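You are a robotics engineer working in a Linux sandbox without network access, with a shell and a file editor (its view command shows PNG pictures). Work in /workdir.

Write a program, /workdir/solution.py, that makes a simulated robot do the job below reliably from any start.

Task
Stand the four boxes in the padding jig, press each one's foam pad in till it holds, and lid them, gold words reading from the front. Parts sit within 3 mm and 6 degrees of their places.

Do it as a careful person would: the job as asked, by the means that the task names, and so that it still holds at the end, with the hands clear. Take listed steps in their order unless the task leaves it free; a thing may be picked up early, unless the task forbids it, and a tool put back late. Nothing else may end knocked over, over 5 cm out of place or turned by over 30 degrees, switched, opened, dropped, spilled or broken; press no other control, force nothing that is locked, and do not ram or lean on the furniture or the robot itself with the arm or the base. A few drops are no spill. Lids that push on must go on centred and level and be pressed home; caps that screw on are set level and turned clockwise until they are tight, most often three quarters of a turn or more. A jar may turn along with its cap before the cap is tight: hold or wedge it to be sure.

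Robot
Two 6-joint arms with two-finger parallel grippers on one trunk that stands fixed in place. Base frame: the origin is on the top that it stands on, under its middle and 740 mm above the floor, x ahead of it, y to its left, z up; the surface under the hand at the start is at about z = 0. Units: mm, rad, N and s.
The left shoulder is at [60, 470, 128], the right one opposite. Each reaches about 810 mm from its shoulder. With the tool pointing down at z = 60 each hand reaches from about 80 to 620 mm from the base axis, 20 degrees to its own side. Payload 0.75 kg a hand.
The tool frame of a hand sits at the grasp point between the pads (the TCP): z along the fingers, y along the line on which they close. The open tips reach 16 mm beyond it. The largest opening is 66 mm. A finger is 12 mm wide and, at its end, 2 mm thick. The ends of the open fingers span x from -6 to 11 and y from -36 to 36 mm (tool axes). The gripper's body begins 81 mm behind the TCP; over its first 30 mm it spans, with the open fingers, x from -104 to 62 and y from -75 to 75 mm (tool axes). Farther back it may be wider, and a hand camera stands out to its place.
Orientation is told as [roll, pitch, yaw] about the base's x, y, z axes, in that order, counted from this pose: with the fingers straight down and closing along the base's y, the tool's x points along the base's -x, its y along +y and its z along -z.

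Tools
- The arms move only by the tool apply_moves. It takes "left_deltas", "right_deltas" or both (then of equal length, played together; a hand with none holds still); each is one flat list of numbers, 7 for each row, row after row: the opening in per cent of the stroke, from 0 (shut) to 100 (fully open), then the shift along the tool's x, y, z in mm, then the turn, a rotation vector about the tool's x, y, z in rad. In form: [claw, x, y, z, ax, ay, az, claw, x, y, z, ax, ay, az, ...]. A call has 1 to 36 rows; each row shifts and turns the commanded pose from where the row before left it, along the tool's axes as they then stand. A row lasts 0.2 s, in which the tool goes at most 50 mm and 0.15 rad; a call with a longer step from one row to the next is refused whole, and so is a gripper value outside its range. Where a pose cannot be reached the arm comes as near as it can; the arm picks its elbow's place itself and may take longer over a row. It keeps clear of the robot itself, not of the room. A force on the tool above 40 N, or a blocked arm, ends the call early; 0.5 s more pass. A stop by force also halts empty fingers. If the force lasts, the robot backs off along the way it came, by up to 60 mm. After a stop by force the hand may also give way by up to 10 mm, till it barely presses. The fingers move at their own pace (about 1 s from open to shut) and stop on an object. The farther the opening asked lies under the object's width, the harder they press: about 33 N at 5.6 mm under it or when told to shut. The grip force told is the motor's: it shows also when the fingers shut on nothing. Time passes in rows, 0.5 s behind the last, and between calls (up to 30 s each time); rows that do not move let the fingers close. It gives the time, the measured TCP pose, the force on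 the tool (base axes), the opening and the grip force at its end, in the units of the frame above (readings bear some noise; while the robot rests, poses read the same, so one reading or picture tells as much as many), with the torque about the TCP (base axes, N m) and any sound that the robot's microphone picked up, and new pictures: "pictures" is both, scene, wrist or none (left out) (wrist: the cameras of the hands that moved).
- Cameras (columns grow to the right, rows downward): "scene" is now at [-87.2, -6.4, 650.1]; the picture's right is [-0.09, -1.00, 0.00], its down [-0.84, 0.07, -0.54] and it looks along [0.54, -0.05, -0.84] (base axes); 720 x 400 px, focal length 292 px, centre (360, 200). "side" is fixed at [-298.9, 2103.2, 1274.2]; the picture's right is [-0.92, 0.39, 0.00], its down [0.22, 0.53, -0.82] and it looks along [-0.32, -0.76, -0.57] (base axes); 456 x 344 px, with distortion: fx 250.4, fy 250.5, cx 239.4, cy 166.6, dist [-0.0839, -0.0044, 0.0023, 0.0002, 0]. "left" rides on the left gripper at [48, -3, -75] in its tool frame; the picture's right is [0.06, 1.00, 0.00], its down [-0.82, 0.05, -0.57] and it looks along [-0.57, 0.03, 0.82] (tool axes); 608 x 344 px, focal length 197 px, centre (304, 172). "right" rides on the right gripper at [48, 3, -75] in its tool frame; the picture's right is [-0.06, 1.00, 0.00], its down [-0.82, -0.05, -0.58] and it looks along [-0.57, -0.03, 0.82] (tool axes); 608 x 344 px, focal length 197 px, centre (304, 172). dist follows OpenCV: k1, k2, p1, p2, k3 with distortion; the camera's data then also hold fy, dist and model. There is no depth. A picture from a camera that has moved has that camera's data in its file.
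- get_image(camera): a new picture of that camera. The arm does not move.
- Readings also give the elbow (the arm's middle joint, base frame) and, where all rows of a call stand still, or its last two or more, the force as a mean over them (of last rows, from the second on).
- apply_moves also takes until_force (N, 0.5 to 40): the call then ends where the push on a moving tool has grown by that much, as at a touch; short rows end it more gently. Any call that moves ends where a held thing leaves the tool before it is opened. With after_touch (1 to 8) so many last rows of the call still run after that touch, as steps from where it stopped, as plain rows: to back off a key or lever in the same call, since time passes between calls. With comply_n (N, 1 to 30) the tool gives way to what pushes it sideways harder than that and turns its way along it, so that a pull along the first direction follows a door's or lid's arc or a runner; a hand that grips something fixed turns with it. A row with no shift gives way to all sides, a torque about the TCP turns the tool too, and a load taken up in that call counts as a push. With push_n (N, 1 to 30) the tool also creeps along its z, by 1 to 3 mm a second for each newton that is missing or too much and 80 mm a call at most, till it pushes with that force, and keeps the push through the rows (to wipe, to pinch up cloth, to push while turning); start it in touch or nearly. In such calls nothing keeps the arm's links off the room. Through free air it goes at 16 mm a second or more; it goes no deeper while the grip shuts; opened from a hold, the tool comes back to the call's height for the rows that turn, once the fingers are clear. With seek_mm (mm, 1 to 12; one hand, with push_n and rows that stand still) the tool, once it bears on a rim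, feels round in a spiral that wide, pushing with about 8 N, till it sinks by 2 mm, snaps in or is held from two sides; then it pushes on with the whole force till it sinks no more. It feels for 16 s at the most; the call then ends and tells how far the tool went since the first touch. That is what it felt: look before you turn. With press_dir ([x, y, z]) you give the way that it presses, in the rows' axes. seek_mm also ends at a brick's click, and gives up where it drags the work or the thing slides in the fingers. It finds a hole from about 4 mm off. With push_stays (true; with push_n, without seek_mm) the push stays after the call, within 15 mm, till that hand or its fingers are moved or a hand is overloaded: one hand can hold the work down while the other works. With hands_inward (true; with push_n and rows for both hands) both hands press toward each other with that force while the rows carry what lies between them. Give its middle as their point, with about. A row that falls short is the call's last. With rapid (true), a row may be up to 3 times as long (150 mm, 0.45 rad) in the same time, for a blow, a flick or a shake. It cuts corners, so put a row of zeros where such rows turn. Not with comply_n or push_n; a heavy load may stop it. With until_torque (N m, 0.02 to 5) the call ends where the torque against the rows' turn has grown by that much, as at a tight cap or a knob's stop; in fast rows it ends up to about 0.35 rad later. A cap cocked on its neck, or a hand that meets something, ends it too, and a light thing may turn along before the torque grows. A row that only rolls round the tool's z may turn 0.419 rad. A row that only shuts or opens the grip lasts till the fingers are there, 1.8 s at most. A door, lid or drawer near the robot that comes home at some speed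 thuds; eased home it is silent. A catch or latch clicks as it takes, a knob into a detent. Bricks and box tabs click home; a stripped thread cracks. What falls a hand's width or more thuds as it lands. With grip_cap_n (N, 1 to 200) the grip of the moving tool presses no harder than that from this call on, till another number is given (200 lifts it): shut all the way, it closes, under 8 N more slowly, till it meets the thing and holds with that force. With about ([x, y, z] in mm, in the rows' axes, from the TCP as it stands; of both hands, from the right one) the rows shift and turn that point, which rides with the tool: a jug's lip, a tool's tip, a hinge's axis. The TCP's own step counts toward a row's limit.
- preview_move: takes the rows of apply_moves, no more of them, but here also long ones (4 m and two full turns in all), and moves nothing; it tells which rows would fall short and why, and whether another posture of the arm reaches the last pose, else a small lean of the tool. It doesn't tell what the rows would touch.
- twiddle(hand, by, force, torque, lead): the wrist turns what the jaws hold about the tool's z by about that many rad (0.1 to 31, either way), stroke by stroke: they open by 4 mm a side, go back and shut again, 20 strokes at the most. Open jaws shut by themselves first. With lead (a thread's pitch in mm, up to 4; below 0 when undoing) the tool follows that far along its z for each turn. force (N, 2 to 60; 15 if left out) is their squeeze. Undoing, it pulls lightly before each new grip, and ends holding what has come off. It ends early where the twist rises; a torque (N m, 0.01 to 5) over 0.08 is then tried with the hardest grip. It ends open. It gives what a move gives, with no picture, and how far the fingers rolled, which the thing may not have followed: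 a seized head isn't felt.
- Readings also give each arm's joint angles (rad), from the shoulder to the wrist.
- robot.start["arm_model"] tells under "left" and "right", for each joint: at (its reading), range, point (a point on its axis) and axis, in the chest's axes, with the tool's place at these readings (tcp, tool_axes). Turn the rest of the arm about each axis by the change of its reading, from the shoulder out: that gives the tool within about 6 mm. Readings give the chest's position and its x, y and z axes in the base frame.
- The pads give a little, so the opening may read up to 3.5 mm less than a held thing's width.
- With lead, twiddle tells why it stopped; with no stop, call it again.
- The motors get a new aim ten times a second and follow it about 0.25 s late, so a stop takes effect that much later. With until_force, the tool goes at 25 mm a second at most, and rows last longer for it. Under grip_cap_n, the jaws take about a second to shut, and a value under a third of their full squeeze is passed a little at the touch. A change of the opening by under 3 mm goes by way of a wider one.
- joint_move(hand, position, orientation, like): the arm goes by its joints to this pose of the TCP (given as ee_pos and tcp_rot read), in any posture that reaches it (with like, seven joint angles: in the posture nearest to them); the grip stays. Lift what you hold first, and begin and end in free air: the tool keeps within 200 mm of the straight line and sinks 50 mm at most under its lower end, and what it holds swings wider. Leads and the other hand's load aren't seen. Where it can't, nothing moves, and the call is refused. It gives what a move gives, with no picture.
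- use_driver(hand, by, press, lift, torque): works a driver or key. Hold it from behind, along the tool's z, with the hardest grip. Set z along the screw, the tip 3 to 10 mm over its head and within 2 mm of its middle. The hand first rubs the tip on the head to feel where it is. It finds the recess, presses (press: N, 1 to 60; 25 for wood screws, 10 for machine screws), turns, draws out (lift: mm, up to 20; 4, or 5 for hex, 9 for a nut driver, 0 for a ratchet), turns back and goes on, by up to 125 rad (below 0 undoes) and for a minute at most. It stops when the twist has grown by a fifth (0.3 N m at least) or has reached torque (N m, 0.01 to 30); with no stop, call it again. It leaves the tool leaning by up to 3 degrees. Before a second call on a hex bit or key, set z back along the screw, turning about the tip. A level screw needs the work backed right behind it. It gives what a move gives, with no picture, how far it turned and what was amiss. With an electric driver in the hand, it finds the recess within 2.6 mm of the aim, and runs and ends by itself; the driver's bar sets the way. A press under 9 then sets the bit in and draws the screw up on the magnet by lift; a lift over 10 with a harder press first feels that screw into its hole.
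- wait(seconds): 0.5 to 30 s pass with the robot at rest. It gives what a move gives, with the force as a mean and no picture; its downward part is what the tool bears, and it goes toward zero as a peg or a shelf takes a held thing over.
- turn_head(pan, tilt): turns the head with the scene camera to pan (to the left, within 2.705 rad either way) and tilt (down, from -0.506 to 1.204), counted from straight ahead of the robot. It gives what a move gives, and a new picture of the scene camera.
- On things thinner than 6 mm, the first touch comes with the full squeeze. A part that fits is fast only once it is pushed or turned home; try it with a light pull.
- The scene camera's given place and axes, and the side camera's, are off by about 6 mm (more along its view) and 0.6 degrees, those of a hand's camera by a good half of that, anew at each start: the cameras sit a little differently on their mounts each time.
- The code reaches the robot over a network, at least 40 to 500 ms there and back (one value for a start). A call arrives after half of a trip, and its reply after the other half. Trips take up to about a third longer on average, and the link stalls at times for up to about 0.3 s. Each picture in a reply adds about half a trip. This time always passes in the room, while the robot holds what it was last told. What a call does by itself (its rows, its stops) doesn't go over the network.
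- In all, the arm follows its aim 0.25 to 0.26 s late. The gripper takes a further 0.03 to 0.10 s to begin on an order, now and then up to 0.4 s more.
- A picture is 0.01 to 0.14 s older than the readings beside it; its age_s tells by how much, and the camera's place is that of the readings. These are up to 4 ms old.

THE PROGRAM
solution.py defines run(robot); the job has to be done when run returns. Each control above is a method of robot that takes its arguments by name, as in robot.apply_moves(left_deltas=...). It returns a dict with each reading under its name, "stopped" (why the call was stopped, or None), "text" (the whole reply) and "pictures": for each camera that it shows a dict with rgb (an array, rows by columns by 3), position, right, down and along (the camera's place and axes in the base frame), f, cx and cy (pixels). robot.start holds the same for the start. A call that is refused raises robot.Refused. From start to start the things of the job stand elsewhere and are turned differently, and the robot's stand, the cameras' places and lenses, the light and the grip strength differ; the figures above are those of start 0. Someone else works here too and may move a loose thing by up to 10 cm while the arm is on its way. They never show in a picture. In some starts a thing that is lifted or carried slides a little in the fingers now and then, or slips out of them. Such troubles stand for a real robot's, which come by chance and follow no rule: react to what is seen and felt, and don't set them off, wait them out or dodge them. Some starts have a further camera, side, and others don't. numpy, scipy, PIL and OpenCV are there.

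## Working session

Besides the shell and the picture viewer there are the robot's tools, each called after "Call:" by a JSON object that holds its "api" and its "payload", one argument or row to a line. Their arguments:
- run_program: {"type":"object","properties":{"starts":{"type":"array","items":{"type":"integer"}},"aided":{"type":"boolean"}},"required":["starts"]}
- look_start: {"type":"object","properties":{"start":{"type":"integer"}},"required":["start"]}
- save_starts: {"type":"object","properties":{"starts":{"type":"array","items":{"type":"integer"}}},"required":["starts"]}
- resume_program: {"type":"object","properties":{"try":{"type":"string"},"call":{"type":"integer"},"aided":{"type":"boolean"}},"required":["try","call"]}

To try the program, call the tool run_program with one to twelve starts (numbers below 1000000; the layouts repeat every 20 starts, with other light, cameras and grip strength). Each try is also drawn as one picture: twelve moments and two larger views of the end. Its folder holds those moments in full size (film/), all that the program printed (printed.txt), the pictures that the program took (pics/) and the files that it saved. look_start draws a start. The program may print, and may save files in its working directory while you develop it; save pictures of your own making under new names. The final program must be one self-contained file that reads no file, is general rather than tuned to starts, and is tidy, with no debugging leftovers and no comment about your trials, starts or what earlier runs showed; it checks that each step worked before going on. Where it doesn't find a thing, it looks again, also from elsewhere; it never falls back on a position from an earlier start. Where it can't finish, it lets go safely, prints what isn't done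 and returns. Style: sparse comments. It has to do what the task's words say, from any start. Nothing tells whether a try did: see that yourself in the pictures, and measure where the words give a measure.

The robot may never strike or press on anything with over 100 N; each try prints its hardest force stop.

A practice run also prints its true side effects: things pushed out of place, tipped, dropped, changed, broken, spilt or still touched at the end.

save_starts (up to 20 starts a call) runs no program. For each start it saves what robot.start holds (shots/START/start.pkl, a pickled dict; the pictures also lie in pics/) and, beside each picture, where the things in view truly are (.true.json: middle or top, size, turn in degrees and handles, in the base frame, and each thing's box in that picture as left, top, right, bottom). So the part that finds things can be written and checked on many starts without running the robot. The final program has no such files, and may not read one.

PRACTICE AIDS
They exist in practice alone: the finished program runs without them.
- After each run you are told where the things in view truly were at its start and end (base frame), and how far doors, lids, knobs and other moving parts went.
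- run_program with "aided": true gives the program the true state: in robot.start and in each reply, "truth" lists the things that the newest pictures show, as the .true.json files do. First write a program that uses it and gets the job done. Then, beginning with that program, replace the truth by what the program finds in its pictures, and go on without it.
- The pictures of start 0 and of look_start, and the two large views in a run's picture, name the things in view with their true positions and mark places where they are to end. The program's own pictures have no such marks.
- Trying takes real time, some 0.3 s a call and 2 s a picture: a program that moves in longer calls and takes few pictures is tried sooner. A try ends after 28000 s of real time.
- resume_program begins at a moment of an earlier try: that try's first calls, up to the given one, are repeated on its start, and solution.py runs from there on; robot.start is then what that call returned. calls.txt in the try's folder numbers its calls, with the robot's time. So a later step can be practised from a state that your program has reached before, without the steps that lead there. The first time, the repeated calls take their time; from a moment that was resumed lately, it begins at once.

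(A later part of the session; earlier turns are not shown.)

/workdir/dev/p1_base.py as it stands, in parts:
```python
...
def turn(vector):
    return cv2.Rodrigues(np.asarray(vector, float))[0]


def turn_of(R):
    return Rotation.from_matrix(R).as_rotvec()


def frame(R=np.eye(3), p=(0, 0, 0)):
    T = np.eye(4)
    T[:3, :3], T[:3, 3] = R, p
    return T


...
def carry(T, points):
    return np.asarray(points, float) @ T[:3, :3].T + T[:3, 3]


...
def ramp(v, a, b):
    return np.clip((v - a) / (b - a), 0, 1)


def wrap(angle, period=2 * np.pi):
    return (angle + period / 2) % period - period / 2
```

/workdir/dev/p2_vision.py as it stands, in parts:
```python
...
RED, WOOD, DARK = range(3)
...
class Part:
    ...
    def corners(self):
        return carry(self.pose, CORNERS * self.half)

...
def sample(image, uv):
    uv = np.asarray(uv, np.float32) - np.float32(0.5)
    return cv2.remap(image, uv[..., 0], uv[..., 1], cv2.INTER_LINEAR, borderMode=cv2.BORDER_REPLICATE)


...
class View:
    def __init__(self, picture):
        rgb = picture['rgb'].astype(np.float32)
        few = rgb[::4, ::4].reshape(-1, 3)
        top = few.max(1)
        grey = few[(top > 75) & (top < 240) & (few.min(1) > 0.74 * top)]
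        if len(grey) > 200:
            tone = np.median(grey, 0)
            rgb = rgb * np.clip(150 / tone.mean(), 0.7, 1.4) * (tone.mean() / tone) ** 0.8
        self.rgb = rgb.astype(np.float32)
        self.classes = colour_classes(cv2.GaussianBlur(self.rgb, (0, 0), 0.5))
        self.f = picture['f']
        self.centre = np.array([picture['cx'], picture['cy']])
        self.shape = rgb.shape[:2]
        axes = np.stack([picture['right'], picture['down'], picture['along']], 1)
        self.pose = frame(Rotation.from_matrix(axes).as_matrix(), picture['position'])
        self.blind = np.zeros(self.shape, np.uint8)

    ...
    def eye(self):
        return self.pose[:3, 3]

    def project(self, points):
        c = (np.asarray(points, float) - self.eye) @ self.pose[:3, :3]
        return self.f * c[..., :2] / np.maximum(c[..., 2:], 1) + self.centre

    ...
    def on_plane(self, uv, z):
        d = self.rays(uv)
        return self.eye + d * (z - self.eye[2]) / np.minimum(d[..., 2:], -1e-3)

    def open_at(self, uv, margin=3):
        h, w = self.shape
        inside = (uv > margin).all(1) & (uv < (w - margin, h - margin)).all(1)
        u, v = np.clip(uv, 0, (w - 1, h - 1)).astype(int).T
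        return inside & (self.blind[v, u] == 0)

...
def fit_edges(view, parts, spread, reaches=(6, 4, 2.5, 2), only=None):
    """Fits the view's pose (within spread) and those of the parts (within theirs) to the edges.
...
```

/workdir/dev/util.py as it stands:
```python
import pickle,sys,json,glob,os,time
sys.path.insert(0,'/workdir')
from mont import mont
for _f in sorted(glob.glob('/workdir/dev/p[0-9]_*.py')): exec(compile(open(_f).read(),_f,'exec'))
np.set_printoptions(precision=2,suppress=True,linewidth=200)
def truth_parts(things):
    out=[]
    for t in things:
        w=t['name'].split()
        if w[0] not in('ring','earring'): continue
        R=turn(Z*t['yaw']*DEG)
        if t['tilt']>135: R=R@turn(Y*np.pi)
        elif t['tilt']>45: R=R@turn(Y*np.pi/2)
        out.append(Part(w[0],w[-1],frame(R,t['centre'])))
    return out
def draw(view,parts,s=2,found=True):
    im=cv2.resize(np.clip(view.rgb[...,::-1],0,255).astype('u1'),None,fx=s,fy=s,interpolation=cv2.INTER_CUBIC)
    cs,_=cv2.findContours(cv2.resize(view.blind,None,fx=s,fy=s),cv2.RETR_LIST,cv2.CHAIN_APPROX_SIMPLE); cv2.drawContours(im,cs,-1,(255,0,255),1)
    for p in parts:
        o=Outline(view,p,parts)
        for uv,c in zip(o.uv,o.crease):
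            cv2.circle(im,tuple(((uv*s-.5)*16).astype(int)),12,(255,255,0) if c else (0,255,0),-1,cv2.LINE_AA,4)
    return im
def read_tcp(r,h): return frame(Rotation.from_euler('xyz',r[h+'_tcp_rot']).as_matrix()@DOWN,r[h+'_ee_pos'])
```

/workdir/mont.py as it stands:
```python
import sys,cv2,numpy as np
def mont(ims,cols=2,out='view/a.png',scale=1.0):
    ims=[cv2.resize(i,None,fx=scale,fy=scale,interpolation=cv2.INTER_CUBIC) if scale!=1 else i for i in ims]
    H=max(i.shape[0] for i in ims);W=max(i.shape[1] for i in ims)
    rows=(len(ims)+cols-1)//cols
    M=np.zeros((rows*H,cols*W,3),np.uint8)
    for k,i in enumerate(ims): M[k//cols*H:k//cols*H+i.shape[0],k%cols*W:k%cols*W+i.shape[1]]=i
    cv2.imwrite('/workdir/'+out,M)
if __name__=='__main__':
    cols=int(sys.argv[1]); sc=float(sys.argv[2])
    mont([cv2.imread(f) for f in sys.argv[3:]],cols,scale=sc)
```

```bash
cd /workdir/dev; cat > p4_find.py <<'E'
# ---------------------------------------------------------------- finding things

LINING_DEPTH = 12.0
BENCH = ((55, 560), (-520, 520))


def rests(style, kind):
    """The ways a part can lie: its tilt, and the yaw after which it looks the same."""
    flat = np.pi / 2 if style == 'ring' else np.pi
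    ways = [(np.eye(3), flat)]
    if kind != 'pad':
        ways.append((turn(Y * np.pi), flat))
    ways.append((turn(Y * np.pi / 2), np.pi if kind == 'pad' else 2 * np.pi))
    if (style, kind) == ('earring', 'box'):
        ways.append((turn(X * np.pi / 2), 2 * np.pi))
    return ways


def lying(part, R, xy):
    return frame(R, (xy[0], xy[1], abs(R[2]) @ part.half))


def fill(view, points, origin, size, fine=3):
    image = np.zeros((size[1] * fine, size[0] * fine), np.uint8)
    uv = np.clip(((view.project(points) - origin) * fine - 0.5) * 8, -1e6, 1e6)
    cv2.fillConvexPoly(image, cv2.convexHull(uv.astype(np.int32)), 255, cv2.LINE_8, 3)
    return image


def sketch(view, part, origin, size):
    """The part's silhouette in a window of the picture, and where in it its own colour shows."""
    whole = own = fill(view, part.corners(), origin, size)
    if part.mouth and carry(inv(part.pose), view.eye)[2] * part.mouth > part.half[2]:
        square = CORNERS[::2] * np.r_[part.half[:2] - WALL, 0]
        rim, lining = (fill(view, carry(part.pose, square + Z * part.mouth * (part.half[2] - depth)), origin, size)
                       for depth in (0, LINING_DEPTH))
        own = whole & ~(rim & lining)
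    return [cv2.resize(m, tuple(size), interpolation=cv2.INTER_AREA).astype(np.float32) / 255 for m in (whole, own)]


def window(image, origin, size):
    shift = np.float32([[1, 0, -origin[0]], [0, 1, -origin[1]]])
    return cv2.warpAffine(image, shift, tuple(size), flags=cv2.INTER_NEAREST)


def box_round(uv, margin):
    origin = np.floor(uv.min(0) - margin).astype(int)
    return origin, (np.ceil(uv.max(0) + margin).astype(int) - origin).tolist()


def gold_on(view, part):
    """A lid's top, 1 mm to the pixel, rows along its y: how golden it is."""
    x, y = np.meshgrid(np.arange(-22.0, 23), np.arange(-22.0, 23))
    uv = view.project(carry(part.pose, np.stack([x, y, 0 * x + part.half[2]], -1)))
    rgb = sample(view.rgb, uv)
    yellow = (rgb[..., 1] - rgb[..., 2]) / (rgb[..., 0] + 20)
    return ramp(yellow - np.median(yellow), 0.04, 0.2) * view.open_at(uv.reshape(-1, 2), 0).reshape(x.shape)


def likeness(view, part, evidence):
    """How much of the evidence for its colour the part explains, less what it gets wrong."""
    origin, size = box_round(view.project(part.corners()), 4)
    whole, own = sketch(view, part, origin, size)
    seen = window(evidence, origin, size)
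    halo = cv2.dilate(whole, np.ones((5, 5))) - whole
    return (own * seen).sum() - 0.5 * ((whole - own + 0.5 * halo) * np.maximum(seen, 0)).sum(), own.sum()


def best_part(view, evidence, blob, kinds, others):
    """The part that best explains a blob of colour, or None."""
    uv = np.argwhere(blob)[:, ::-1] + 0.5
    middle = view.on_plane(uv.mean(0), 15)
    guesses = []
    for style, kind in kinds:
        part = Part(style, kind, np.eye(4))
        for way, (tilt, period) in enumerate(rests(style, kind)):
            tries = []
            for yaw in np.arange(0, period - 0.01, 10 * DEG):
                part.pose = lying(part, turn(Z * yaw) @ tilt, middle)
                origin, size = box_round(view.project(part.corners()), 3)
                whole, own = sketch(view, part, origin, size)
                corner, span = box_round(uv, np.array(size) * 0.6)
                halo = cv2.dilate(whole, np.ones((5, 5))) - whole
                seen = window(evidence, corner, span)
                score = cv2.matchTemplate(seen, own, cv2.TM_CCORR)
                score -= 0.5 * cv2.matchTemplate(np.maximum(seen, 0), whole - own + 0.5 * halo, cv2.TM_CCORR)
                _, top, _, place = cv2.minMaxLoc(score)
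                xy = view.on_plane(view.project(part.p) + corner + place - origin, part.p[2])
                tries.append((top, style, kind, way, lying(part, part.R, xy)))
            guesses += sorted(tries, key=lambda g: -g[0])[:3 if period > 4 else 1]
    best, top = None, max(g[0] for g in guesses)
    for score, style, kind, way, pose in guesses:
        if score < 0.6 * top or score <= 0:
            continue
        part = Part(style, kind, pose)
        part.spread = np.array([6, 6, 0, 0, 0, 0.15])
        fit_edges(view, others + [part], np.zeros(6), (3, 2), [part])
        score, area = likeness(view, part, evidence)
        part.match = score / area
        upright = part.R[2, 2] > 0.9
        if kind != 'pad' and part.R[2, 2] * part.mouth < -0.9:
            score *= 1 if (gold_on(view, part).sum() > 25) == (kind == 'lid') or not upright else 0.5
            if not upright:
                part.pose = part.pose @ frame(turn(Y * np.pi))
                score *= 0.5 if gold_on(view, part).sum() > 25 else 1
                part.pose = part.pose @ frame(turn(Y * np.pi))
        elif kind != 'box' and not upright:
            score *= 0.85
        part.score = score * (0.7 + 0.3 * part.found)
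        if best is None or part.score > best.score:
            best = part
    return best


def bench_mask(view):
    h, w = view.shape
    p = view.on_plane(np.stack(np.meshgrid(np.arange(w) + 0.5, np.arange(h) + 0.5), -1), 10)
    (x0, x1), (y0, y1) = BENCH
    return p, (p[..., 0] > x0) & (p[..., 0] < x1 + 60) & (p[..., 1] > y0) & (p[..., 1] < y1) & (view.blind == 0)


def find_jig(view):
    ground, bench = bench_mask(view)
    wood = cv2.morphologyEx(((view.classes[..., WOOD] > 0.5) & bench).astype(np.uint8), cv2.MORPH_OPEN, np.ones((3, 3)))
    count, labels, stats, _ = cv2.connectedComponentsWithStats(wood)
    for i in 1 + np.argsort(-stats[1:, cv2.CC_STAT_AREA])[:4]:
        centre, sides, angle = cv2.minAreaRect(ground[labels == i][:, :2].astype(np.float32))
        if 165 < min(sides) and max(sides) < 235:
            jig = Part('', 'jig', np.eye(4))
            jig.pose = lying(jig, turn(Z * (wrap(angle * DEG, np.pi / 2) - np.pi / 2)), centre)
            jig.spread = np.array([10, 10, 0, 0, 0, 0.1])
            fit_edges(view, [jig], np.zeros(6), (5, 3, 2))
            if jig.found > 0.5:
                return jig
    return None


def find_parts(view, known):
    """The boxes, lids and pads that lie on the bench in a view, besides the known ones."""
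    ground, bench = bench_mask(view)
    h, w = view.shape
    red = view.classes[..., RED]
    closed = cv2.morphologyEx(red, cv2.MORPH_CLOSE, np.ones((7, 7)))
    golden = ramp((view.rgb[..., 0] - view.rgb[..., 2]) / (view.rgb[..., 0] + 20), 0.2, 0.35)
    maps = {RED: np.maximum(red, np.minimum(closed, golden)), DARK: view.classes[..., DARK]}
    taken = np.zeros((h, w), np.float32)
    for part in known:
        if part.kind != 'jig':
            taken = np.maximum(taken, sketch(view, part, (0, 0), (w, h))[0])
    found = []
    for colour, shown in maps.items():
        kinds = [key for key in SIZES if key[1] in (('box', 'lid') if colour == RED else ('pad',))]
        left = ((shown > 0.5) & bench).astype(np.uint8)
        while True:
            left &= cv2.dilate(taken, np.ones((3, 3))) < 0.3
            count, labels, stats, centres = cv2.connectedComponentsWithStats(left)
            if count < 2:
                break
            i = 1 + stats[1:, cv2.CC_STAT_AREA].argmax()
            if stats[i, cv2.CC_STAT_AREA] < 60:
                break
            blob = labels == i
            part = None
            if np.ptp(ground[blob], axis=0).max() < 280:
                evidence = (2 * shown - 1) * (1 - taken) * (view.blind == 0)
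                part = best_part(view, evidence.astype(np.float32), blob, kinds, known + found)
            if part is None or part.match < 0.45 or part.found < 0.5:
                left[blob] = 0
                continue
            found.append(part)
            taken = np.maximum(taken, sketch(view, part, (0, 0), (w, h))[0])
    return found


E
cat > t4.py <<'E'
from util import *
ims=[]
for s in map(int,sys.argv[1:]):
    st=pickle.load(open(f'/workdir/shots/{s}/start.pkl','rb'))
    t=time.time(); v=View(st['pictures']['scene']); jig=find_jig(v)
    if jig is None: print(s,'nojig'); continue
    ps=find_parts(v,[jig])
    rr=[round(min(np.linalg.norm(carry(jig.pose,(x,y,0))[:2]-(60,sy)) for sy in(470,-470))) for _,x,y in POCKETS]
    print(s,'jig',jig.p,round(turn_of(jig.R)[2]/DEG,1),rr,len(ps),round(time.time()-t,1), 'match %.2f found %.2f'%(min(p.match for p in ps),min(p.found for p in ps)))
    f=f'/workdir/shots/{s}/pics/000_scene.true.json'
    if os.path.exists(f):
        tr=truth_parts(json.load(open(f))['things']); used=[]
        for q in tr:
            p=min(ps,key=lambda p:np.linalg.norm(p.p-q.p)); d=np.linalg.norm(p.p-q.p)
            if d<30: used.append(p)
            if d>22 or str(p)!=str(q) or abs(p.R[2,2]-q.R[2,2])>.3: print('   MISS',q,q.p,q.R[2],'->',p,p.p,p.R[2],round(p.match,2),round(p.found,2))
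        for p in ps:
            if p not in used: print('   EXTRA',p,p.p,p.R[2],round(p.match,2),round(p.found,2))
    else: print('   ',sorted((str(p),round(p.R[2,2])) for p in ps))
    ims.append(draw(v,ps+[jig],2)[220:640,300:1120])
mont(ims[:6],2)
E
python3 t4.py $(seq 0 19)
```

```text
0 jig [310.02  38.05   8.  ] -90.4 [484, 546, 434, 504] 13 5.6 match 0.58 found 0.53
   MISS ring box [138. 111.  17.] [0. 0. 1.] -> ring pad [175.77 230.81   9.  ] [0. 0. 1.] 0.81 1.0
   MISS earring box [362. 189.  14.] [0. 0. 1.] -> earring pad [374.83 308.22   8.  ] [0. 0. 1.] 0.79 1.0
   EXTRA earring box [481.63   3.41  25.  ] [-1.  0.  0.] 0.58 0.58
   EXTRA earring lid [563.89 146.81   8.  ] [0. 0. 1.] 0.73 0.67
   EXTRA earring pad [581.92 401.84  22.5 ] [-1.  0.  0.] 0.85 0.53
1 jig [316.56 -62.55   8.  ] -89.9 [541, 468, 496, 416] 11 5.6 match 0.46 found 0.62
   MISS ring box [168.  62.  17.] [0. 0. 1.] -> ring pad [241.71 149.83   9.  ] [0. 0. 1.] 0.65 0.73
   MISS earring box [446.  53.  14.] [0. 0. 1.] -> earring pad [366.83 149.03   8.  ] [0. 0. 1.] 0.72 0.8
   EXTRA ring box [591.18 -42.85  17.  ] [-0.  0. -1.] 0.46 0.62
2 jig [314.68 -57.5    8.  ] -89.2 [544, 472, 499, 419] 11 5.4 match 0.59 found 0.52
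   MISS ring box [148.  65.  17.] [0. 0. 1.] -> ring pad [247.25 199.26   9.  ] [0. 0. 1.] 0.73 0.99
   MISS earring box [350. 104.  14.] [0. 0. 1.] -> earring pad [361.92 222.01   8.  ] [0. 0. 1.] 0.71 0.96
   EXTRA earring box [ 503.53 -199.75   14.  ] [-0.  0. -1.] 0.66 0.52
3 jig [322.98 -63.82   8.  ] -90.4 [543, 471, 498, 418] 10 4.7 match 0.73 found 0.98
   MISS ring box [211.  75.  17.] [0. 0. 1.] -> ring pad [274.82 153.91   9.  ] [0. 0. 1.] 0.79 1.0
   MISS earring box [376.  91.  14.] [0. 0. 1.] -> earring pad [367.08 194.83   8.  ] [0. 0. 1.] 0.85 1.0
4 jig [316.07 -55.39   8.  ] -89.7 [546, 474, 502, 422] 11 5.2 match 0.63 found 0.51
    [('earring box', 0), ('earring lid', 1), ('earring lid', 1), ('earring pad', 0), ('earring pad', 1), ('earring pad', 1), ('ring box', -1), ('ring lid', 1), ('ring lid', 1), ('ring pad', 1), ('ring pad', 1)]
5 jig [314.46  35.85   8.  ] -90.3 [488, 546, 438, 503] 13 5.6 match 0.45 found 0.55
   MISS ring box [231. 198.  17.] [0. 0. 1.] -> ring pad [234.35 279.44   9.  ] [0. 0. 1.] 0.74 0.93
   MISS ring lid [153. -74.  10.] [0. 0. 1.] -> earring box [134.97 -73.2   40.  ] [0. 1. 0.] 0.84 1.0
   MISS ring box [161. 316.  17.] [-0.  0. -1.] -> ring box [154.05 298.74  25.  ] [-1.  0.  0.] 0.82 0.84
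   MISS earring box [388. 177.  14.] [0. 0. 1.] -> earring pad [351.79 251.88   8.  ] [0. 0. 1.] 0.78 0.96
   EXTRA earring box [544.27 -45.91  25.  ] [-1.  0.  0.] 0.65 0.55
   EXTRA earring box [134.97 -73.2   40.  ] [0. 1. 0.] 0.84 1.0
   EXTRA earring lid [580.96  96.55   8.  ] [0. 0. 1.] 0.75 0.57
   EXTRA ring box [586.   234.08  17.  ] [-0.  0. -1.] 0.45 0.63
6 jig [337.16 -65.98   8.  ] -90.5 [549, 478, 503, 424] 13 5.5 match 0.71 found 0.54
    [('earring box', 0), ('earring box', 0), ('earring box', 0), ('earring lid', 1), ('earring lid', 1), ('earring pad', 0), ('earring pad', 1), ('earring pad', 1), ('ring box', -1), ('ring lid', 1), ('ring lid', 1), ('ring pad', 1), ('ring pad', 1)]
7 jig [316.9  -63.09   8.  ] -90.1 [540, 468, 496, 416] 12 6.3 match 0.69 found 0.80
   MISS ring box [272. 104.  17.] [0. 0. 1.] -> ring pad [151.03 131.3    9.  ] [0. 0. 1.] 0.78 1.0
   MISS earring box [384.  61.  14.] [0. 0. 1.] -> earring pad [342.88 210.06   8.  ] [0. 0. 1.] 0.84 1.0
   EXTRA earring box [ 543.15 -115.93   25.  ] [-1.  0.  0.] 0.75 0.8
   EXTRA earring box [ 548.69 -166.89   25.  ] [-1.  0.  0.] 0.69 0.86
8 jig [320.39  34.56   8.  ] -90.4 [493, 548, 442, 505] 10 4.4 match 0.65 found 0.86
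    [('earring box', 0), ('earring lid', 1), ('earring lid', 1), ('earring pad', 1), ('earring pad', 1), ('ring box', -1), ('ring lid', 1), ('ring lid', 1), ('ring pad', 1), ('ring pad', 1)]
9 jig [314.18  47.55   8.  ] -89.6 [478, 552, 428, 510] 13 4.8 match 0.46 found 0.64
   MISS earring box [405. 208.  14.] [0. 0. 1.] -> earring pad [336.47 297.15   8.  ] [0. 0. 1.] 0.83 1.0
   EXTRA ring box [546.98 276.7   17.  ] [-0.  0. -1.] 0.54 0.65
   EXTRA earring pad [625.59 222.18  22.5 ] [-1.  0.  0.] 0.54 0.64
10 jig [327.33  33.07   8.  ] -90.3 [498, 551, 447, 506] 11 4.7 match 0.64 found 0.55
   MISS ring box [160. 104.  17.] [0. 0. 1.] -> earring pad [298.1  189.42   8.  ] [0. 0. 1.] 0.75 1.0
   MISS earring box [410. 201.  14.] [0. 0. 1.] -> earring pad [298.1  189.42   8.  ] [0. 0. 1.] 0.75 1.0
   EXTRA earring lid [618.21  34.61   8.  ] [0. 0. 1.] 0.71 0.55
11 jig [296.44  44.84   8.  ] -90.5 [470, 544, 422, 504] 12 4.1 match 0.47 found 0.54
    [('earring box', 0), ('earring lid', 1), ('earring lid', 1), ('earring pad', 0), ('earring pad', 1), ('earring pad', 1), ('ring box', -1), ('ring box', -1), ('ring lid', 1), ('ring lid', 1), ('ring pad', 1), ('ring pad', 1)]
12 jig [319.22 -14.14   8.  ] -90.1 [531, 508, 485, 460] 12 4.3 match 0.57 found 0.51
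   MISS ring box [140.  75.  17.] [0. 0. 1.] -> ring pad [184.15 -65.89   9.  ] [0. 0. 1.] 0.7 0.99
   MISS ring lid [ 142. -226.   10.] [0. 0. 1.] -> ring box [ 133.94 -224.52   25.  ] [-1.  0.  0.] 0.91 1.0
   MISS earring box [398. 126.  14.] [0. 0. 1.] -> earring pad [272.27 156.14   8.  ] [0. 0. 1.] 0.72 1.0
   EXTRA earring pad [ 623.13 -335.46   22.5 ] [-1.  0.  0.] 0.72 0.54
   EXTRA earring pad [625.93 229.32  22.5 ] [-1.  0.  0.] 0.57 0.51
13 jig [322.52  31.94   8.  ] -90.4 [496, 547, 446, 503] 11 5.5 match 0.77 found 0.82
   MISS ring box [224. 203.  17.] [0. 0. 1.] -> ring pad [142.24 214.37   9.  ] [0. 0. 1.] 0.8 1.0
   MISS earring box [376. 198.  14.] [0. 0. 1.] -> earring pad [364.56 283.96   8.  ] [0. 0. 1.] 0.84 1.0
   EXTRA earring box [524.1  -43.82  25.  ] [-1.  0.  0.] 0.8 0.82
14 jig [314.53 -49.83   8.  ] -90.4 [550, 476, 508, 426] 12 4.7 match 0.46 found 0.53
   MISS ring box [170.  21.  17.] [0. 0. 1.] -> ring pad [267.65 116.66   9.  ] [0. 0. 1.] 0.76 1.0
   MISS ring lid [ 158. -314.   10.] [0. 0. 1.] -> ring box [ 143.82 -293.89   25.  ] [-1.  0.  0.] 0.85 0.95
   MISS earring box [387. 115.  14.] [0. 0. 1.] -> ring pad [267.65 116.66   9.  ] [0. 0. 1.] 0.76 1.0
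   EXTRA earring box [569.01 -60.49  25.  ] [-1.  0.  0.] 0.81 0.53
   EXTRA earring lid [536.5  -58.65   8.  ] [0. 0. 1.] 0.46 0.72
15 jig [323.76 -57.66   8.  ] -90.3 [549, 476, 504, 424] 12 5.0 match 0.59 found 0.55
   MISS ring box [168.  98.  17.] [0. 0. 1.] -> ring pad [232.73 206.38   9.  ] [0. 0. 1.] 0.73 0.92
   MISS earring box [353.  99.  14.] [0. 0. 1.] -> earring pad [338.96 215.21   8.  ] [0. 0. 1.] 0.74 0.93
   EXTRA earring box [ 591.61 -171.34   25.  ] [-1.  0.  0.] 0.65 0.55
   EXTRA ring lid [618.05 -37.96  10.  ] [0. 0. 1.] 0.86 0.57
16 jig [323.58 -48.73   8.  ] -90.4 [556, 483, 512, 432] 13 6.3 match 0.50 found 0.51
    [('earring box', 0), ('earring box', 0), ('earring box', 0), ('earring lid', 1), ('earring lid', 1), ('earring pad', 1), ('earring pad', 1), ('ring box', -1), ('ring box', -1), ('ring lid', 1), ('ring lid', 1), ('ring pad', 1), ('ring pad', 1)]
17 jig [317.34 -61.21   8.  ] -90.5 [542, 469, 498, 418] 11 5.1 match 0.67 found 0.51
   MISS ring box [120. -16.  17.] [0. 0. 1.] -> ring pad [ 202.66 -170.19    9.  ] [0. 0. 1.] 0.73 0.97
   MISS earring box [362.  91.  14.] [0. 0. 1.] -> earring pad [371.23 174.28   8.  ] [0. 0. 1.] 0.79 1.0
   EXTRA earring lid [542.05 -22.32   8.  ] [0. 0. 1.] 0.67 0.51
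18 jig [265.88  34.91   8.  ] -90.8 [462, 521, 419, 485] 11 5.7 match 0.50 found 0.54
   MISS ring box [208. 213.  17.] [0. 0. 1.] -> ring pad [ 98.07 164.03   9.  ] [0. 0. 1.] 0.83 1.0
   MISS earring box [397. 182.  14.] [0. 0. 1.] -> earring pad [323.73 297.2    8.  ] [0. 0. 1.] 0.86 1.0
   EXTRA ring box [552.69  86.95  17.  ] [-0.  0. -1.] 0.5 0.54
19 jig [266.39  43.08   8.  ] -90.9 [455, 528, 411, 493] 13 5.6 match 0.63 found 0.55
   MISS ring box [209. 197.  17.] [0. 0. 1.] -> ring pad [124.58 276.3    9.  ] [0. 0. 1.] 0.68 1.0
   MISS earring box [326. 194.  14.] [0. 0. 1.] -> earring pad [321.07 282.72   8.  ] [0. 0. 1.] 0.76 0.92
   EXTRA earring box [512.39 -20.9   25.  ] [-1.  0.  0.] 0.75 0.79
   EXTRA earring box [509.62  29.4   25.  ] [-1.  0.  0.] 0.75 0.76
   EXTRA earring pad [625.23 474.38  22.5 ] [-1.  0.  0.] 0.63 0.55
```

```bash
cd /workdir/dev; cat > t5.py <<'E'
from util import *
ims=[]
for s in (0,5,14,17):
    st=pickle.load(open(f'/workdir/shots/{s}/start.pkl','rb'))
    v=View(st['pictures']['scene']); r,g,b=cv2.split(v.rgb)
    m=ramp((r-g)/(r+g+10),0.03,0.4)*ramp((g-b)/(r-g+1e-3),0.8,0.3)
    white=ramp(v.rgb.min(2),165,190)
    a=np.clip(v.rgb[...,::-1],0,255).astype('u1'); c=(255*cv2.merge([v.classes[...,DARK],white,m])).astype('u1')
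    ims+=[a[30:310,150:550],c[30:310,150:550]]
mont(ims,2,scale=1.5)
E
python3 t5.py
```

```text
(no output)
```

View /workdir/view/a.png

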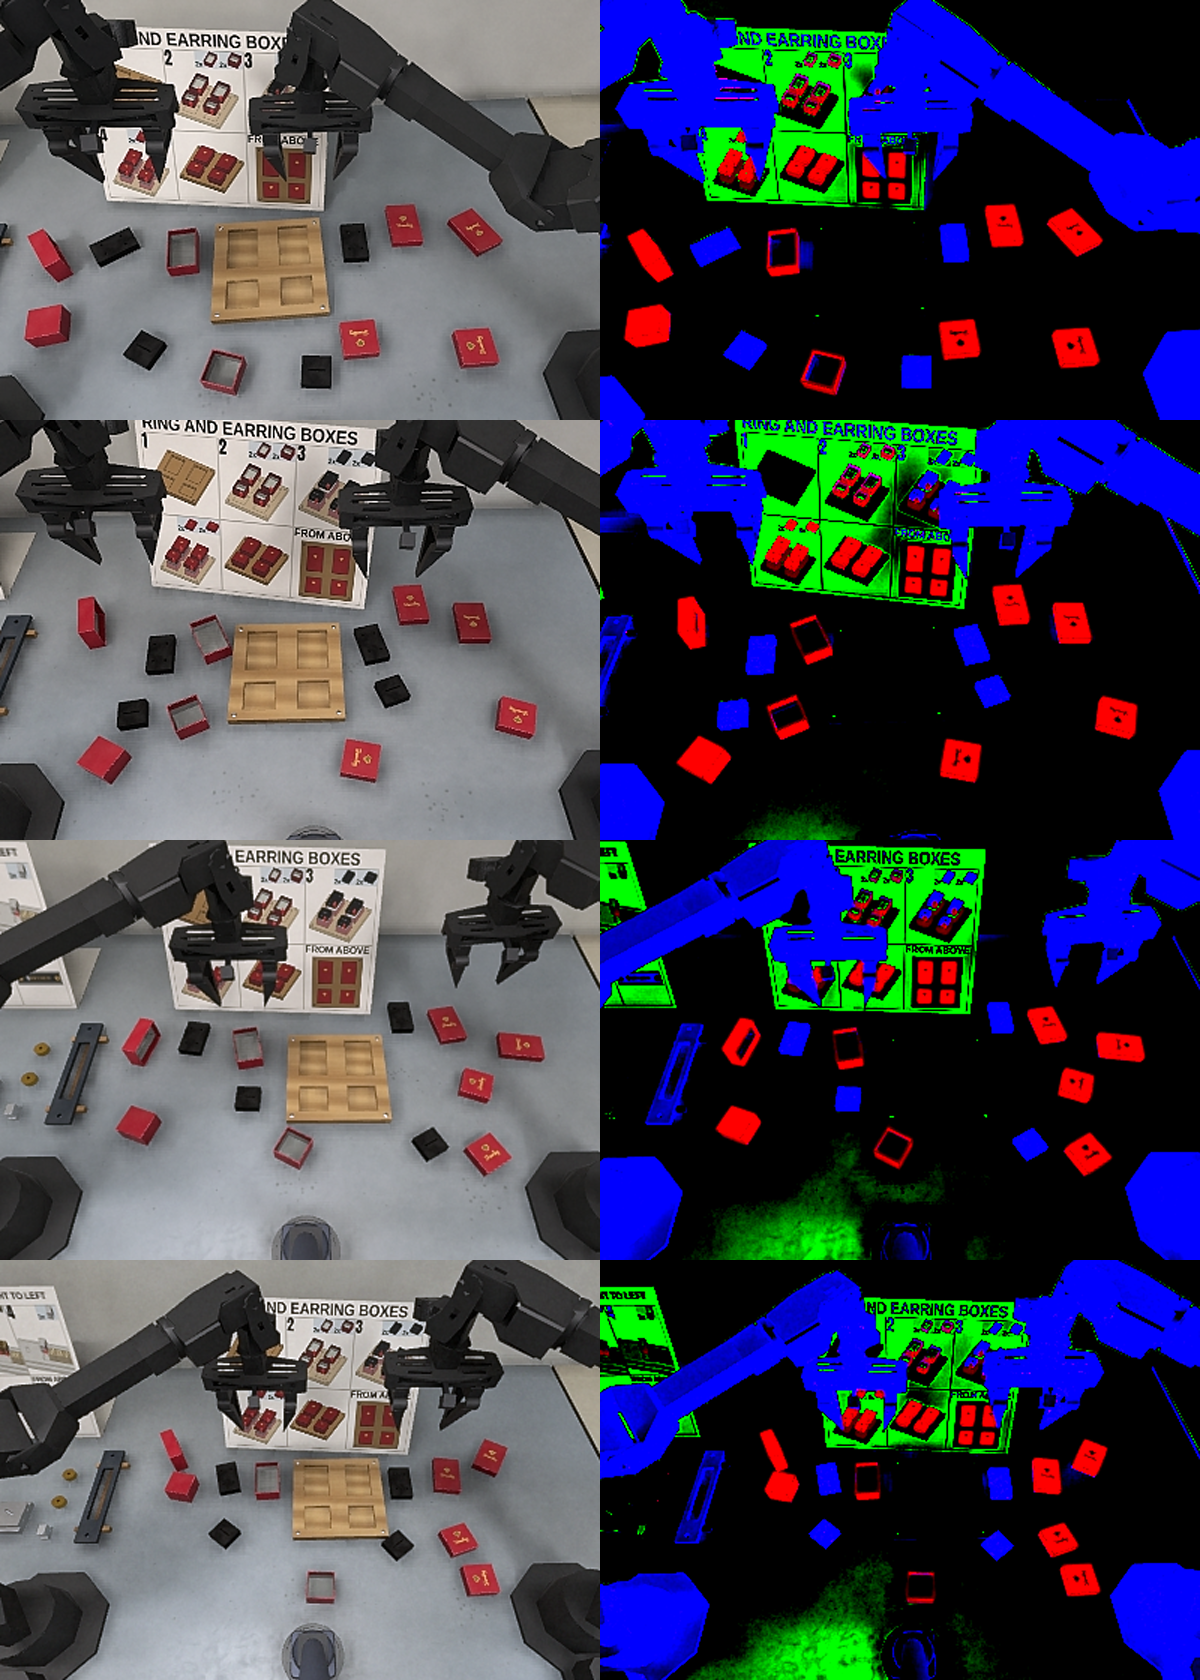

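```bash
cd /workdir/dev; python3 - <<'E'
s=open('p4_find.py').read()
a=s.index('def gold_on'); 
s=s[:a]+'''def gold_on(view, part):
    """A lid's top, 1 mm to the pixel, rows along its y: how golden it is."""
    x, y = np.meshgrid(np.arange(-22.0, 23), np.arange(-22.0, 23))
    uv = view.project(carry(part.pose, np.stack([x, y, 0 * x + part.half[2]], -1)))
    return sample(view.gold, uv) * view.open_at(uv.reshape(-1, 2), 0).reshape(x.shape)


def soften(image):
    return cv2.GaussianBlur(image, (0, 0), 0.7)


def likeness(view, part, shown, usable):
    """How much of its colour in the picture the part explains, and how much it should."""
    origin, size = box_round(view.project(part.corners()), 4)
    whole, own = sketch(view, part, origin, size)
    own = soften(own)
    seen, usable = window(shown, origin, size), window(usable, origin, size)
    halo = cv2.dilate(whole, np.ones((5, 5))) * (1 - own) ** 2
    score = (usable * (own * (2 * seen - own) - 0.3 * halo * seen ** 2)).sum()
    if part.colour == RED:
        pixel = np.linalg.norm(part.p - view.eye) / view.f
        gold = (window(view.gold, origin, size) * cv2.erode(whole, np.ones((5, 5)))).sum() * pixel ** 2
        if (gold > 30) != (part.kind == 'lid' and part.R[2, 2] > 0.9):
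            score *= 0.6
    return score, (usable * own ** 2).sum() + 1e-6


def best_part(view, shown, usable, blob, kinds, others):
    """The part that best explains a blob of colour, or None."""
    uv = np.argwhere(blob)[:, ::-1] + 0.5
    middle = view.on_plane(uv.mean(0), 15)
    guesses = []
    for style, kind in kinds:
        part = Part(style, kind, np.eye(4))
        for tilt, period in rests(style, kind):
            tries = []
            for yaw in np.arange(0, period - 0.01, 10 * DEG):
                part.pose = lying(part, turn(Z * yaw) @ tilt, middle)
                origin, size = box_round(view.project(part.corners()), 3)
                whole, own = sketch(view, part, origin, size)
                own = soften(own)
                corner, span = box_round(uv, np.array(size) * 0.6)
                halo = cv2.dilate(whole, np.ones((5, 5))) * (1 - own) ** 2
                seen, use = window(shown, corner, span), window(usable, corner, span)
                score = (cv2.matchTemplate(seen * use, 2 * own - 0.3 * halo, cv2.TM_CCORR)
                         - cv2.matchTemplate(use, own ** 2, cv2.TM_CCORR))
                _, top, _, place = cv2.minMaxLoc(score)
                xy = view.on_plane(view.project(part.p) + corner + place - origin, part.p[2])
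                tries.append((top, style, kind, lying(part, part.R, xy)))
            guesses += sorted(tries, key=lambda g: -g[0])[:3 if period > 4 else 1]
    best, top = None, max(g[0] for g in guesses)
    for score, style, kind, pose in guesses:
        if score > max(0.6 * top, 0):
            part = Part(style, kind, pose)
            part.spread = np.array([6, 6, 0, 0, 0, 0.15])
            rough = likeness(view, part, shown, usable)
            fit_edges(view, others + [part], np.zeros(6), (3, 2), [part])
            score, area = likeness(view, part, shown, usable)
            if score < 0.9 * rough[0]:
                part.pose, (score, area) = pose, rough
            part.match = score / area
            part.score = score * (1 if part.R[2, 2] > 0.9 or kind == 'box' else 0.85)
            if best is None or part.score > best.score:
                best = part
    return best


def bench_mask(view):
    h, w = view.shape
    p = view.on_plane(np.stack(np.meshgrid(np.arange(w) + 0.5, np.arange(h) + 0.5), -1), 10)
    (x0, x1), (y0, y1) = BENCH
    return p, (p[..., 0] > x0) & (p[..., 0] < x1) & (p[..., 1] > y0) & (p[..., 1] < y1) & (view.blind == 0)


def blobs(mask):
    count, labels, stats, _ = cv2.connectedComponentsWithStats(mask.astype(np.uint8))
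    return [labels == i for i in 1 + np.argsort(-stats[1:, cv2.CC_STAT_AREA])[:8]]


def find_jig(view):
    ground, bench = bench_mask(view)
    wood = ((view.classes[..., WOOD] > 0.5) & bench).astype(np.uint8)
    for blob in blobs(cv2.morphologyEx(wood, cv2.MORPH_OPEN, np.ones((3, 3)))):
        centre, sides, angle = cv2.minAreaRect(ground[blob][:, :2].astype(np.float32))
        if 165 < min(sides) and max(sides) < 235:
            jig = Part('', 'jig', np.eye(4))
            jig.pose = lying(jig, turn(Z * (wrap(angle * DEG, np.pi / 2) - np.pi / 2)), centre)
            jig.spread = np.array([10, 10, 0, 0, 0, 0.1])
            fit_edges(view, [jig], np.zeros(6), (5, 3, 2))
            if jig.found > 0.5:
                return jig
    return None


class Leaflet:
    """The sheet that leans behind the jig: a wedge, with x from its foot backward."""
    HALF_WIDTH, HEIGHT, DEPTH, LEAN = 210, 265, 195, 0.5

    def __init__(self, pose):
        self.pose = pose

    def corners(self):
        return carry(self.pose, [(x, s * (self.HALF_WIDTH + 8), z) for s in (-1, 1) for x, z in
                                 ((-3, 0), (self.HEIGHT * self.LEAN, self.HEIGHT + 15), (self.DEPTH, 0))])

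    def distance(self, points):
        x, y, z = carry(inv(self.pose), points).T
        return np.max([(z * self.LEAN - x) * 0.9, abs(y) - self.HALF_WIDTH, z - self.HEIGHT, x - self.DEPTH], 0)


def find_leaflet(view):
    ground, _ = bench_mask(view)
    behind = (ground[..., 0] > 380) & (ground[..., 0] < 720) & (abs(ground[..., 1]) < 520)
    white = ((view.rgb.min(2) > 172) & behind).astype(np.uint8)
    for blob in blobs(cv2.morphologyEx(white, cv2.MORPH_CLOSE, np.ones((5, 5)))):
        points = view.on_plane(np.argwhere(blob)[:, ::-1] + 0.5, 0)
        if len(points) < 400 or abs(points[:, 1].mean()) > 300:
            continue
        hull = cv2.convexHull(points[:, :2].astype(np.float32))[:, 0]
        turns = [turn(Z * a * DEG) for a in np.arange(-20, 20.1, 0.5)]
        R = min(turns, key=lambda R: np.mean(points @ R[:, 0]) - (hull @ R[:2, 0]).min())
        x, y, _ = (points @ R).T
        foot = y[x < x.min() + 25]
        if 300 < np.ptp(foot) < 500:
            return Leaflet(frame(R, R @ (x.min(), (foot.min() + foot.max()) / 2, 0)))
    return None


def find_parts(view, known, leaflet):
    """The boxes, lids and pads that lie on the bench in a view, besides the known ones."""
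    ground, bench = bench_mask(view)
    h, w = view.shape
    r, g, b = cv2.split(view.rgb)
    red = ramp((r - g) / (r + g + 10), 0.03, 0.42) * ramp((g - b) / (abs(r - g) + 1), 0.8, 0.3)
    red = np.maximum(red, np.minimum(cv2.morphologyEx(red, cv2.MORPH_CLOSE, np.ones((7, 7))), 3 * view.gold))
    usable = (view.blind == 0).astype(np.float32)
    if leaflet:
        bench &= fill(view, leaflet.corners(), (0, 0), (w, h), 1) == 0
    for part in known:
        if part.kind != 'jig':
            usable *= 1 - sketch(view, part, (0, 0), (w, h))[0]
    found = []
    for shown, names in ((red, ('box', 'lid')), (view.classes[..., DARK], ('pad',))):
        kinds = [key for key in SIZES if key[1] in names]
        shown = soften(shown)
        left = (shown > 0.2) & bench
        while True:
            left &= cv2.erode(usable, np.ones((3, 3))) > 0.7
            blob = next(iter(blobs(left)), None)
            if blob is None or blob.sum() < 60:
                break
            part = None
            if np.ptp(ground[blob], axis=0).max() < 280:
                part = best_part(view, shown, usable, blob, kinds, known + found)
            before = left.sum()
            if part and part.match > 0.45 and (part.colour == RED or part.found > 0.6):
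                found.append(part)
                usable *= 1 - sketch(view, part, (0, 0), (w, h))[0]
                left &= usable > 0.7
            if left.sum() == before:
                left[blob] = False
    return found


'''
s=s.replace("BENCH = ((55, 560), (-520, 520))","BENCH = ((55, 600), (-530, 530))")
open('p4_find.py','w').write(s)
s=open('p2_vision.py').read()
s=s.replace("""        self.f = picture['f']
""","""        r, g, b = cv2.split(self.rgb)
        self.gold = ramp((g - b) / (r + 20), 0.04, 0.22) * ramp(r - b, 25, 50)
        self.f = picture['f']
""")
open('p2_vision.py','w').write(s)
s=open('t4.py').read()
s=s.replace("ps=find_parts(v,[jig])","lf=find_leaflet(v); ps=find_parts(v,[jig],lf)").replace("round(turn_of(jig.R)[2]/DEG,1),rr,","lf and (carry(lf.pose,(96,0,0)).round(),round(turn_of(lf.pose[:3,:3])[2]/DEG-90)),")
open('t4.py','w').write(s)
E
python3 t4.py $(seq 0 19)
```

```text
0 jig [310.02  38.05   8.  ] (array([562., 171.,   0.]), -98) 11 3.4 match 0.60 found 0.91
   MISS ring box [138. 111.  17.] [0. 0. 1.] -> ring pad [175.76 230.8    9.  ] [0. 0. 1.] 0.88 1.0
1 jig [316.56 -62.55   8.  ] (array([ 612., -176.,    0.]), -88) 11 3.7 match 0.47 found 0.75
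   MISS ring box [168.  62.  17.] [0. 0. 1.] -> ring pad [242.71 146.17   9.  ] [0. 0. 1.] 0.75 0.81
2 jig [314.68 -57.5    8.  ] None 13 4.2 match 0.49 found 0.33
   MISS ring box [148.  65.  17.] [0. 0. 1.] -> ring pad [247.14 199.08   9.  ] [0. 0. 1.] 0.82 0.99
   EXTRA earring lid [ 510.96 -200.99    8.  ] [0. 0. 1.] 0.7 0.33
   EXTRA earring lid [ 561.7  -213.89    8.  ] [0. 0. 1.] 0.64 0.78
3 jig [322.98 -63.82   8.  ] (array([552., -80.,   0.]), -89) 12 3.3 match 0.47 found 0.75
4 jig [316.07 -55.39   8.  ] (array([571.,  37.,   0.]), -76) 11 3.7 match 0.47 found 0.46
    [('earring box', 0), ('earring box', 1), ('earring lid', 1), ('earring lid', 1), ('earring pad', 1), ('earring pad', 1), ('ring box', -1), ('ring lid', 1), ('ring lid', 1), ('ring pad', 1), ('ring pad', 1)]
5 jig [314.46  35.85   8.  ] (array([578.,  82.,   0.]), -100) 12 4.2 match 0.58 found 0.39
   MISS ring box [161. 316.  17.] [-0.  0. -1.] -> ring box [154.1  298.81  25.  ] [-1.  0.  0.] 0.92 0.84
6 jig [337.16 -65.98   8.  ] (array([606.,  -4.,   0.]), -86) 12 3.7 match 0.67 found 0.91
    [('earring box', 0), ('earring box', 1), ('earring lid', 1), ('earring lid', 1), ('earring pad', 1), ('earring pad', 1), ('ring box', -1), ('ring box', 1), ('ring lid', 1), ('ring lid', 1), ('ring pad', 1), ('ring pad', 1)]
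7 jig [316.9  -63.09   8.  ] (array([560.,   4.,   0.]), -84) 12 4.1 match 0.63 found 0.65
8 jig [320.39  34.56   8.  ] (array([563., 129.,   0.]), -85) 10 4.3 match 0.78 found 0.86
    [('earring box', 0), ('earring lid', 1), ('earring lid', 1), ('earring pad', 1), ('earring pad', 1), ('ring box', -1), ('ring lid', 1), ('ring lid', 1), ('ring pad', 1), ('ring pad', 1)]
9 jig [314.18  47.55   8.  ] (array([572., 131.,   0.]), -86) 12 3.3 match 0.64 found 0.96
10 jig [327.33  33.07   8.  ] (array([609.,  76.,   0.]), -96) 11 2.9 match 0.46 found 0.89
   MISS ring box [160. 104.  17.] [0. 0. 1.] -> earring pad [297.38 189.27   8.  ] [0. 0. 1.] 0.84 1.0
11 jig [296.44  44.84   8.  ] (array([537., 130.,   0.]), -89) 11 2.6 match 0.63 found 0.88
    [('earring box', 0), ('earring box', 1), ('earring lid', 1), ('earring lid', 1), ('earring pad', 1), ('earring pad', 1), ('ring box', -1), ('ring lid', 1), ('ring lid', 1), ('ring pad', 1), ('ring pad', 1)]
12 jig [319.22 -14.14   8.  ] (array([603., -52.,   0.]), -92) 10 2.8 match 0.78 found 0.90
   MISS ring box [140.  75.  17.] [0. 0. 1.] -> ring pad [184.2  -65.87   9.  ] [0. 0. 1.] 0.8 0.99
   MISS earring box [398. 126.  14.] [0. 0. 1.] -> earring pad [272.26 156.15   8.  ] [0. 0. 1.] 0.81 1.0
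13 jig [322.52  31.94   8.  ] (array([555.,  67.,   0.]), -91) 12 3.1 match 0.49 found 0.74
14 jig [314.53 -49.83   8.  ] (array([584.,  79.,   0.]), -93) 11 3.2 match 0.61 found 0.52
   MISS ring box [170.  21.  17.] [0. 0. 1.] -> ring pad [267.6  116.64   9.  ] [0. 0. 1.] 0.86 1.0
15 jig [323.76 -57.66   8.  ] (array([610., -61.,   0.]), -96) 11 3.0 match 0.50 found 0.50
   MISS ring box [168.  98.  17.] [0. 0. 1.] -> ring pad [232.73 206.38   9.  ] [0. 0. 1.] 0.81 0.93
16 jig [323.58 -48.73   8.  ] (array([546.,  41.,   0.]), -90) 12 3.1 match 0.50 found 0.53
    [('earring box', 0), ('earring box', 1), ('earring lid', 1), ('earring lid', 1), ('earring pad', 1), ('earring pad', 1), ('ring box', -1), ('ring box', 1), ('ring lid', 1), ('ring lid', 1), ('ring pad', 1), ('ring pad', 1)]
17 jig [317.34 -61.21   8.  ] (array([545., -26.,   0.]), -94) 11 2.9 match 0.54 found 0.51
   MISS ring box [120. -16.  17.] [0. 0. 1.] -> ring pad [ 202.62 -170.17    9.  ] [0. 0. 1.] 0.82 0.97
18 jig [265.88  34.91   8.  ] (array([562., -57.,   0.]), -93) 12 3.1 match 0.60 found 0.55
19 jig [266.39  43.08   8.  ] (array([522., 147.,   0.]), -82) 12 3.1 match 0.53 found 0.50
```

```bash
cd /workdir/dev; python3 - <<'E'
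s=open('p4_find.py').read()
s=s.replace("""    own = soften(own)
    seen, usable = window(shown, origin, size), window(usable, origin, size)
    halo = cv2.dilate(whole, np.ones((5, 5))) * (1 - own) ** 2
""","""    own = soften(own)
    seen, usable = window(shown, origin, size), window(usable, origin, size)
    halo = cv2.dilate(whole, np.ones((5, 5))) * (1 - own) ** 2
    if own.sum() < 0.75 * whole.sum():
        own *= np.clip((usable * own * seen).sum() / ((usable * own ** 2).sum() + 1e-6), 0.45, 1)
""")
s=s.replace("""                own = soften(own)
                corner, span = box_round(uv, np.array(size) * 0.6)
                halo = cv2.dilate(whole, np.ones((5, 5))) * (1 - own) ** 2
""","""                own = soften(own)
                corner, span = box_round(uv, np.array(size) * 0.6)
                halo = cv2.dilate(whole, np.ones((5, 5))) * (1 - own) ** 2
                own *= 0.7 if own.sum() < 0.75 * whole.sum() else 1
""")
open('p4_find.py','w').write(s)
E
cat > /workdir/solution.py <<'E'
import numpy as np, pickle
from scipy.spatial.transform import Rotation as Rot
R0=np.diag([-1.,1,-1])
def run(robot):
    r=robot.start; k={}
    for h,p in (('left',[230,450,260]),('right',[230,-450,260])):
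        d=R0.T@(np.array(p)-r[h+'_ee_pos']); k[h+'_deltas']=[100,*map(float,d/14),0,0,0]*14+[100,0,0,0,0,0,0]
    a=robot.apply_moves(pictures='wrist',**k)
    b=robot.turn_head(pan=0,tilt=1.05)
    c=robot.turn_head(pan=0.3,tilt=1.15)
    pickle.dump((r,a,b,c),open('log.pkl','wb'))
E
```

```text
(no output)
```

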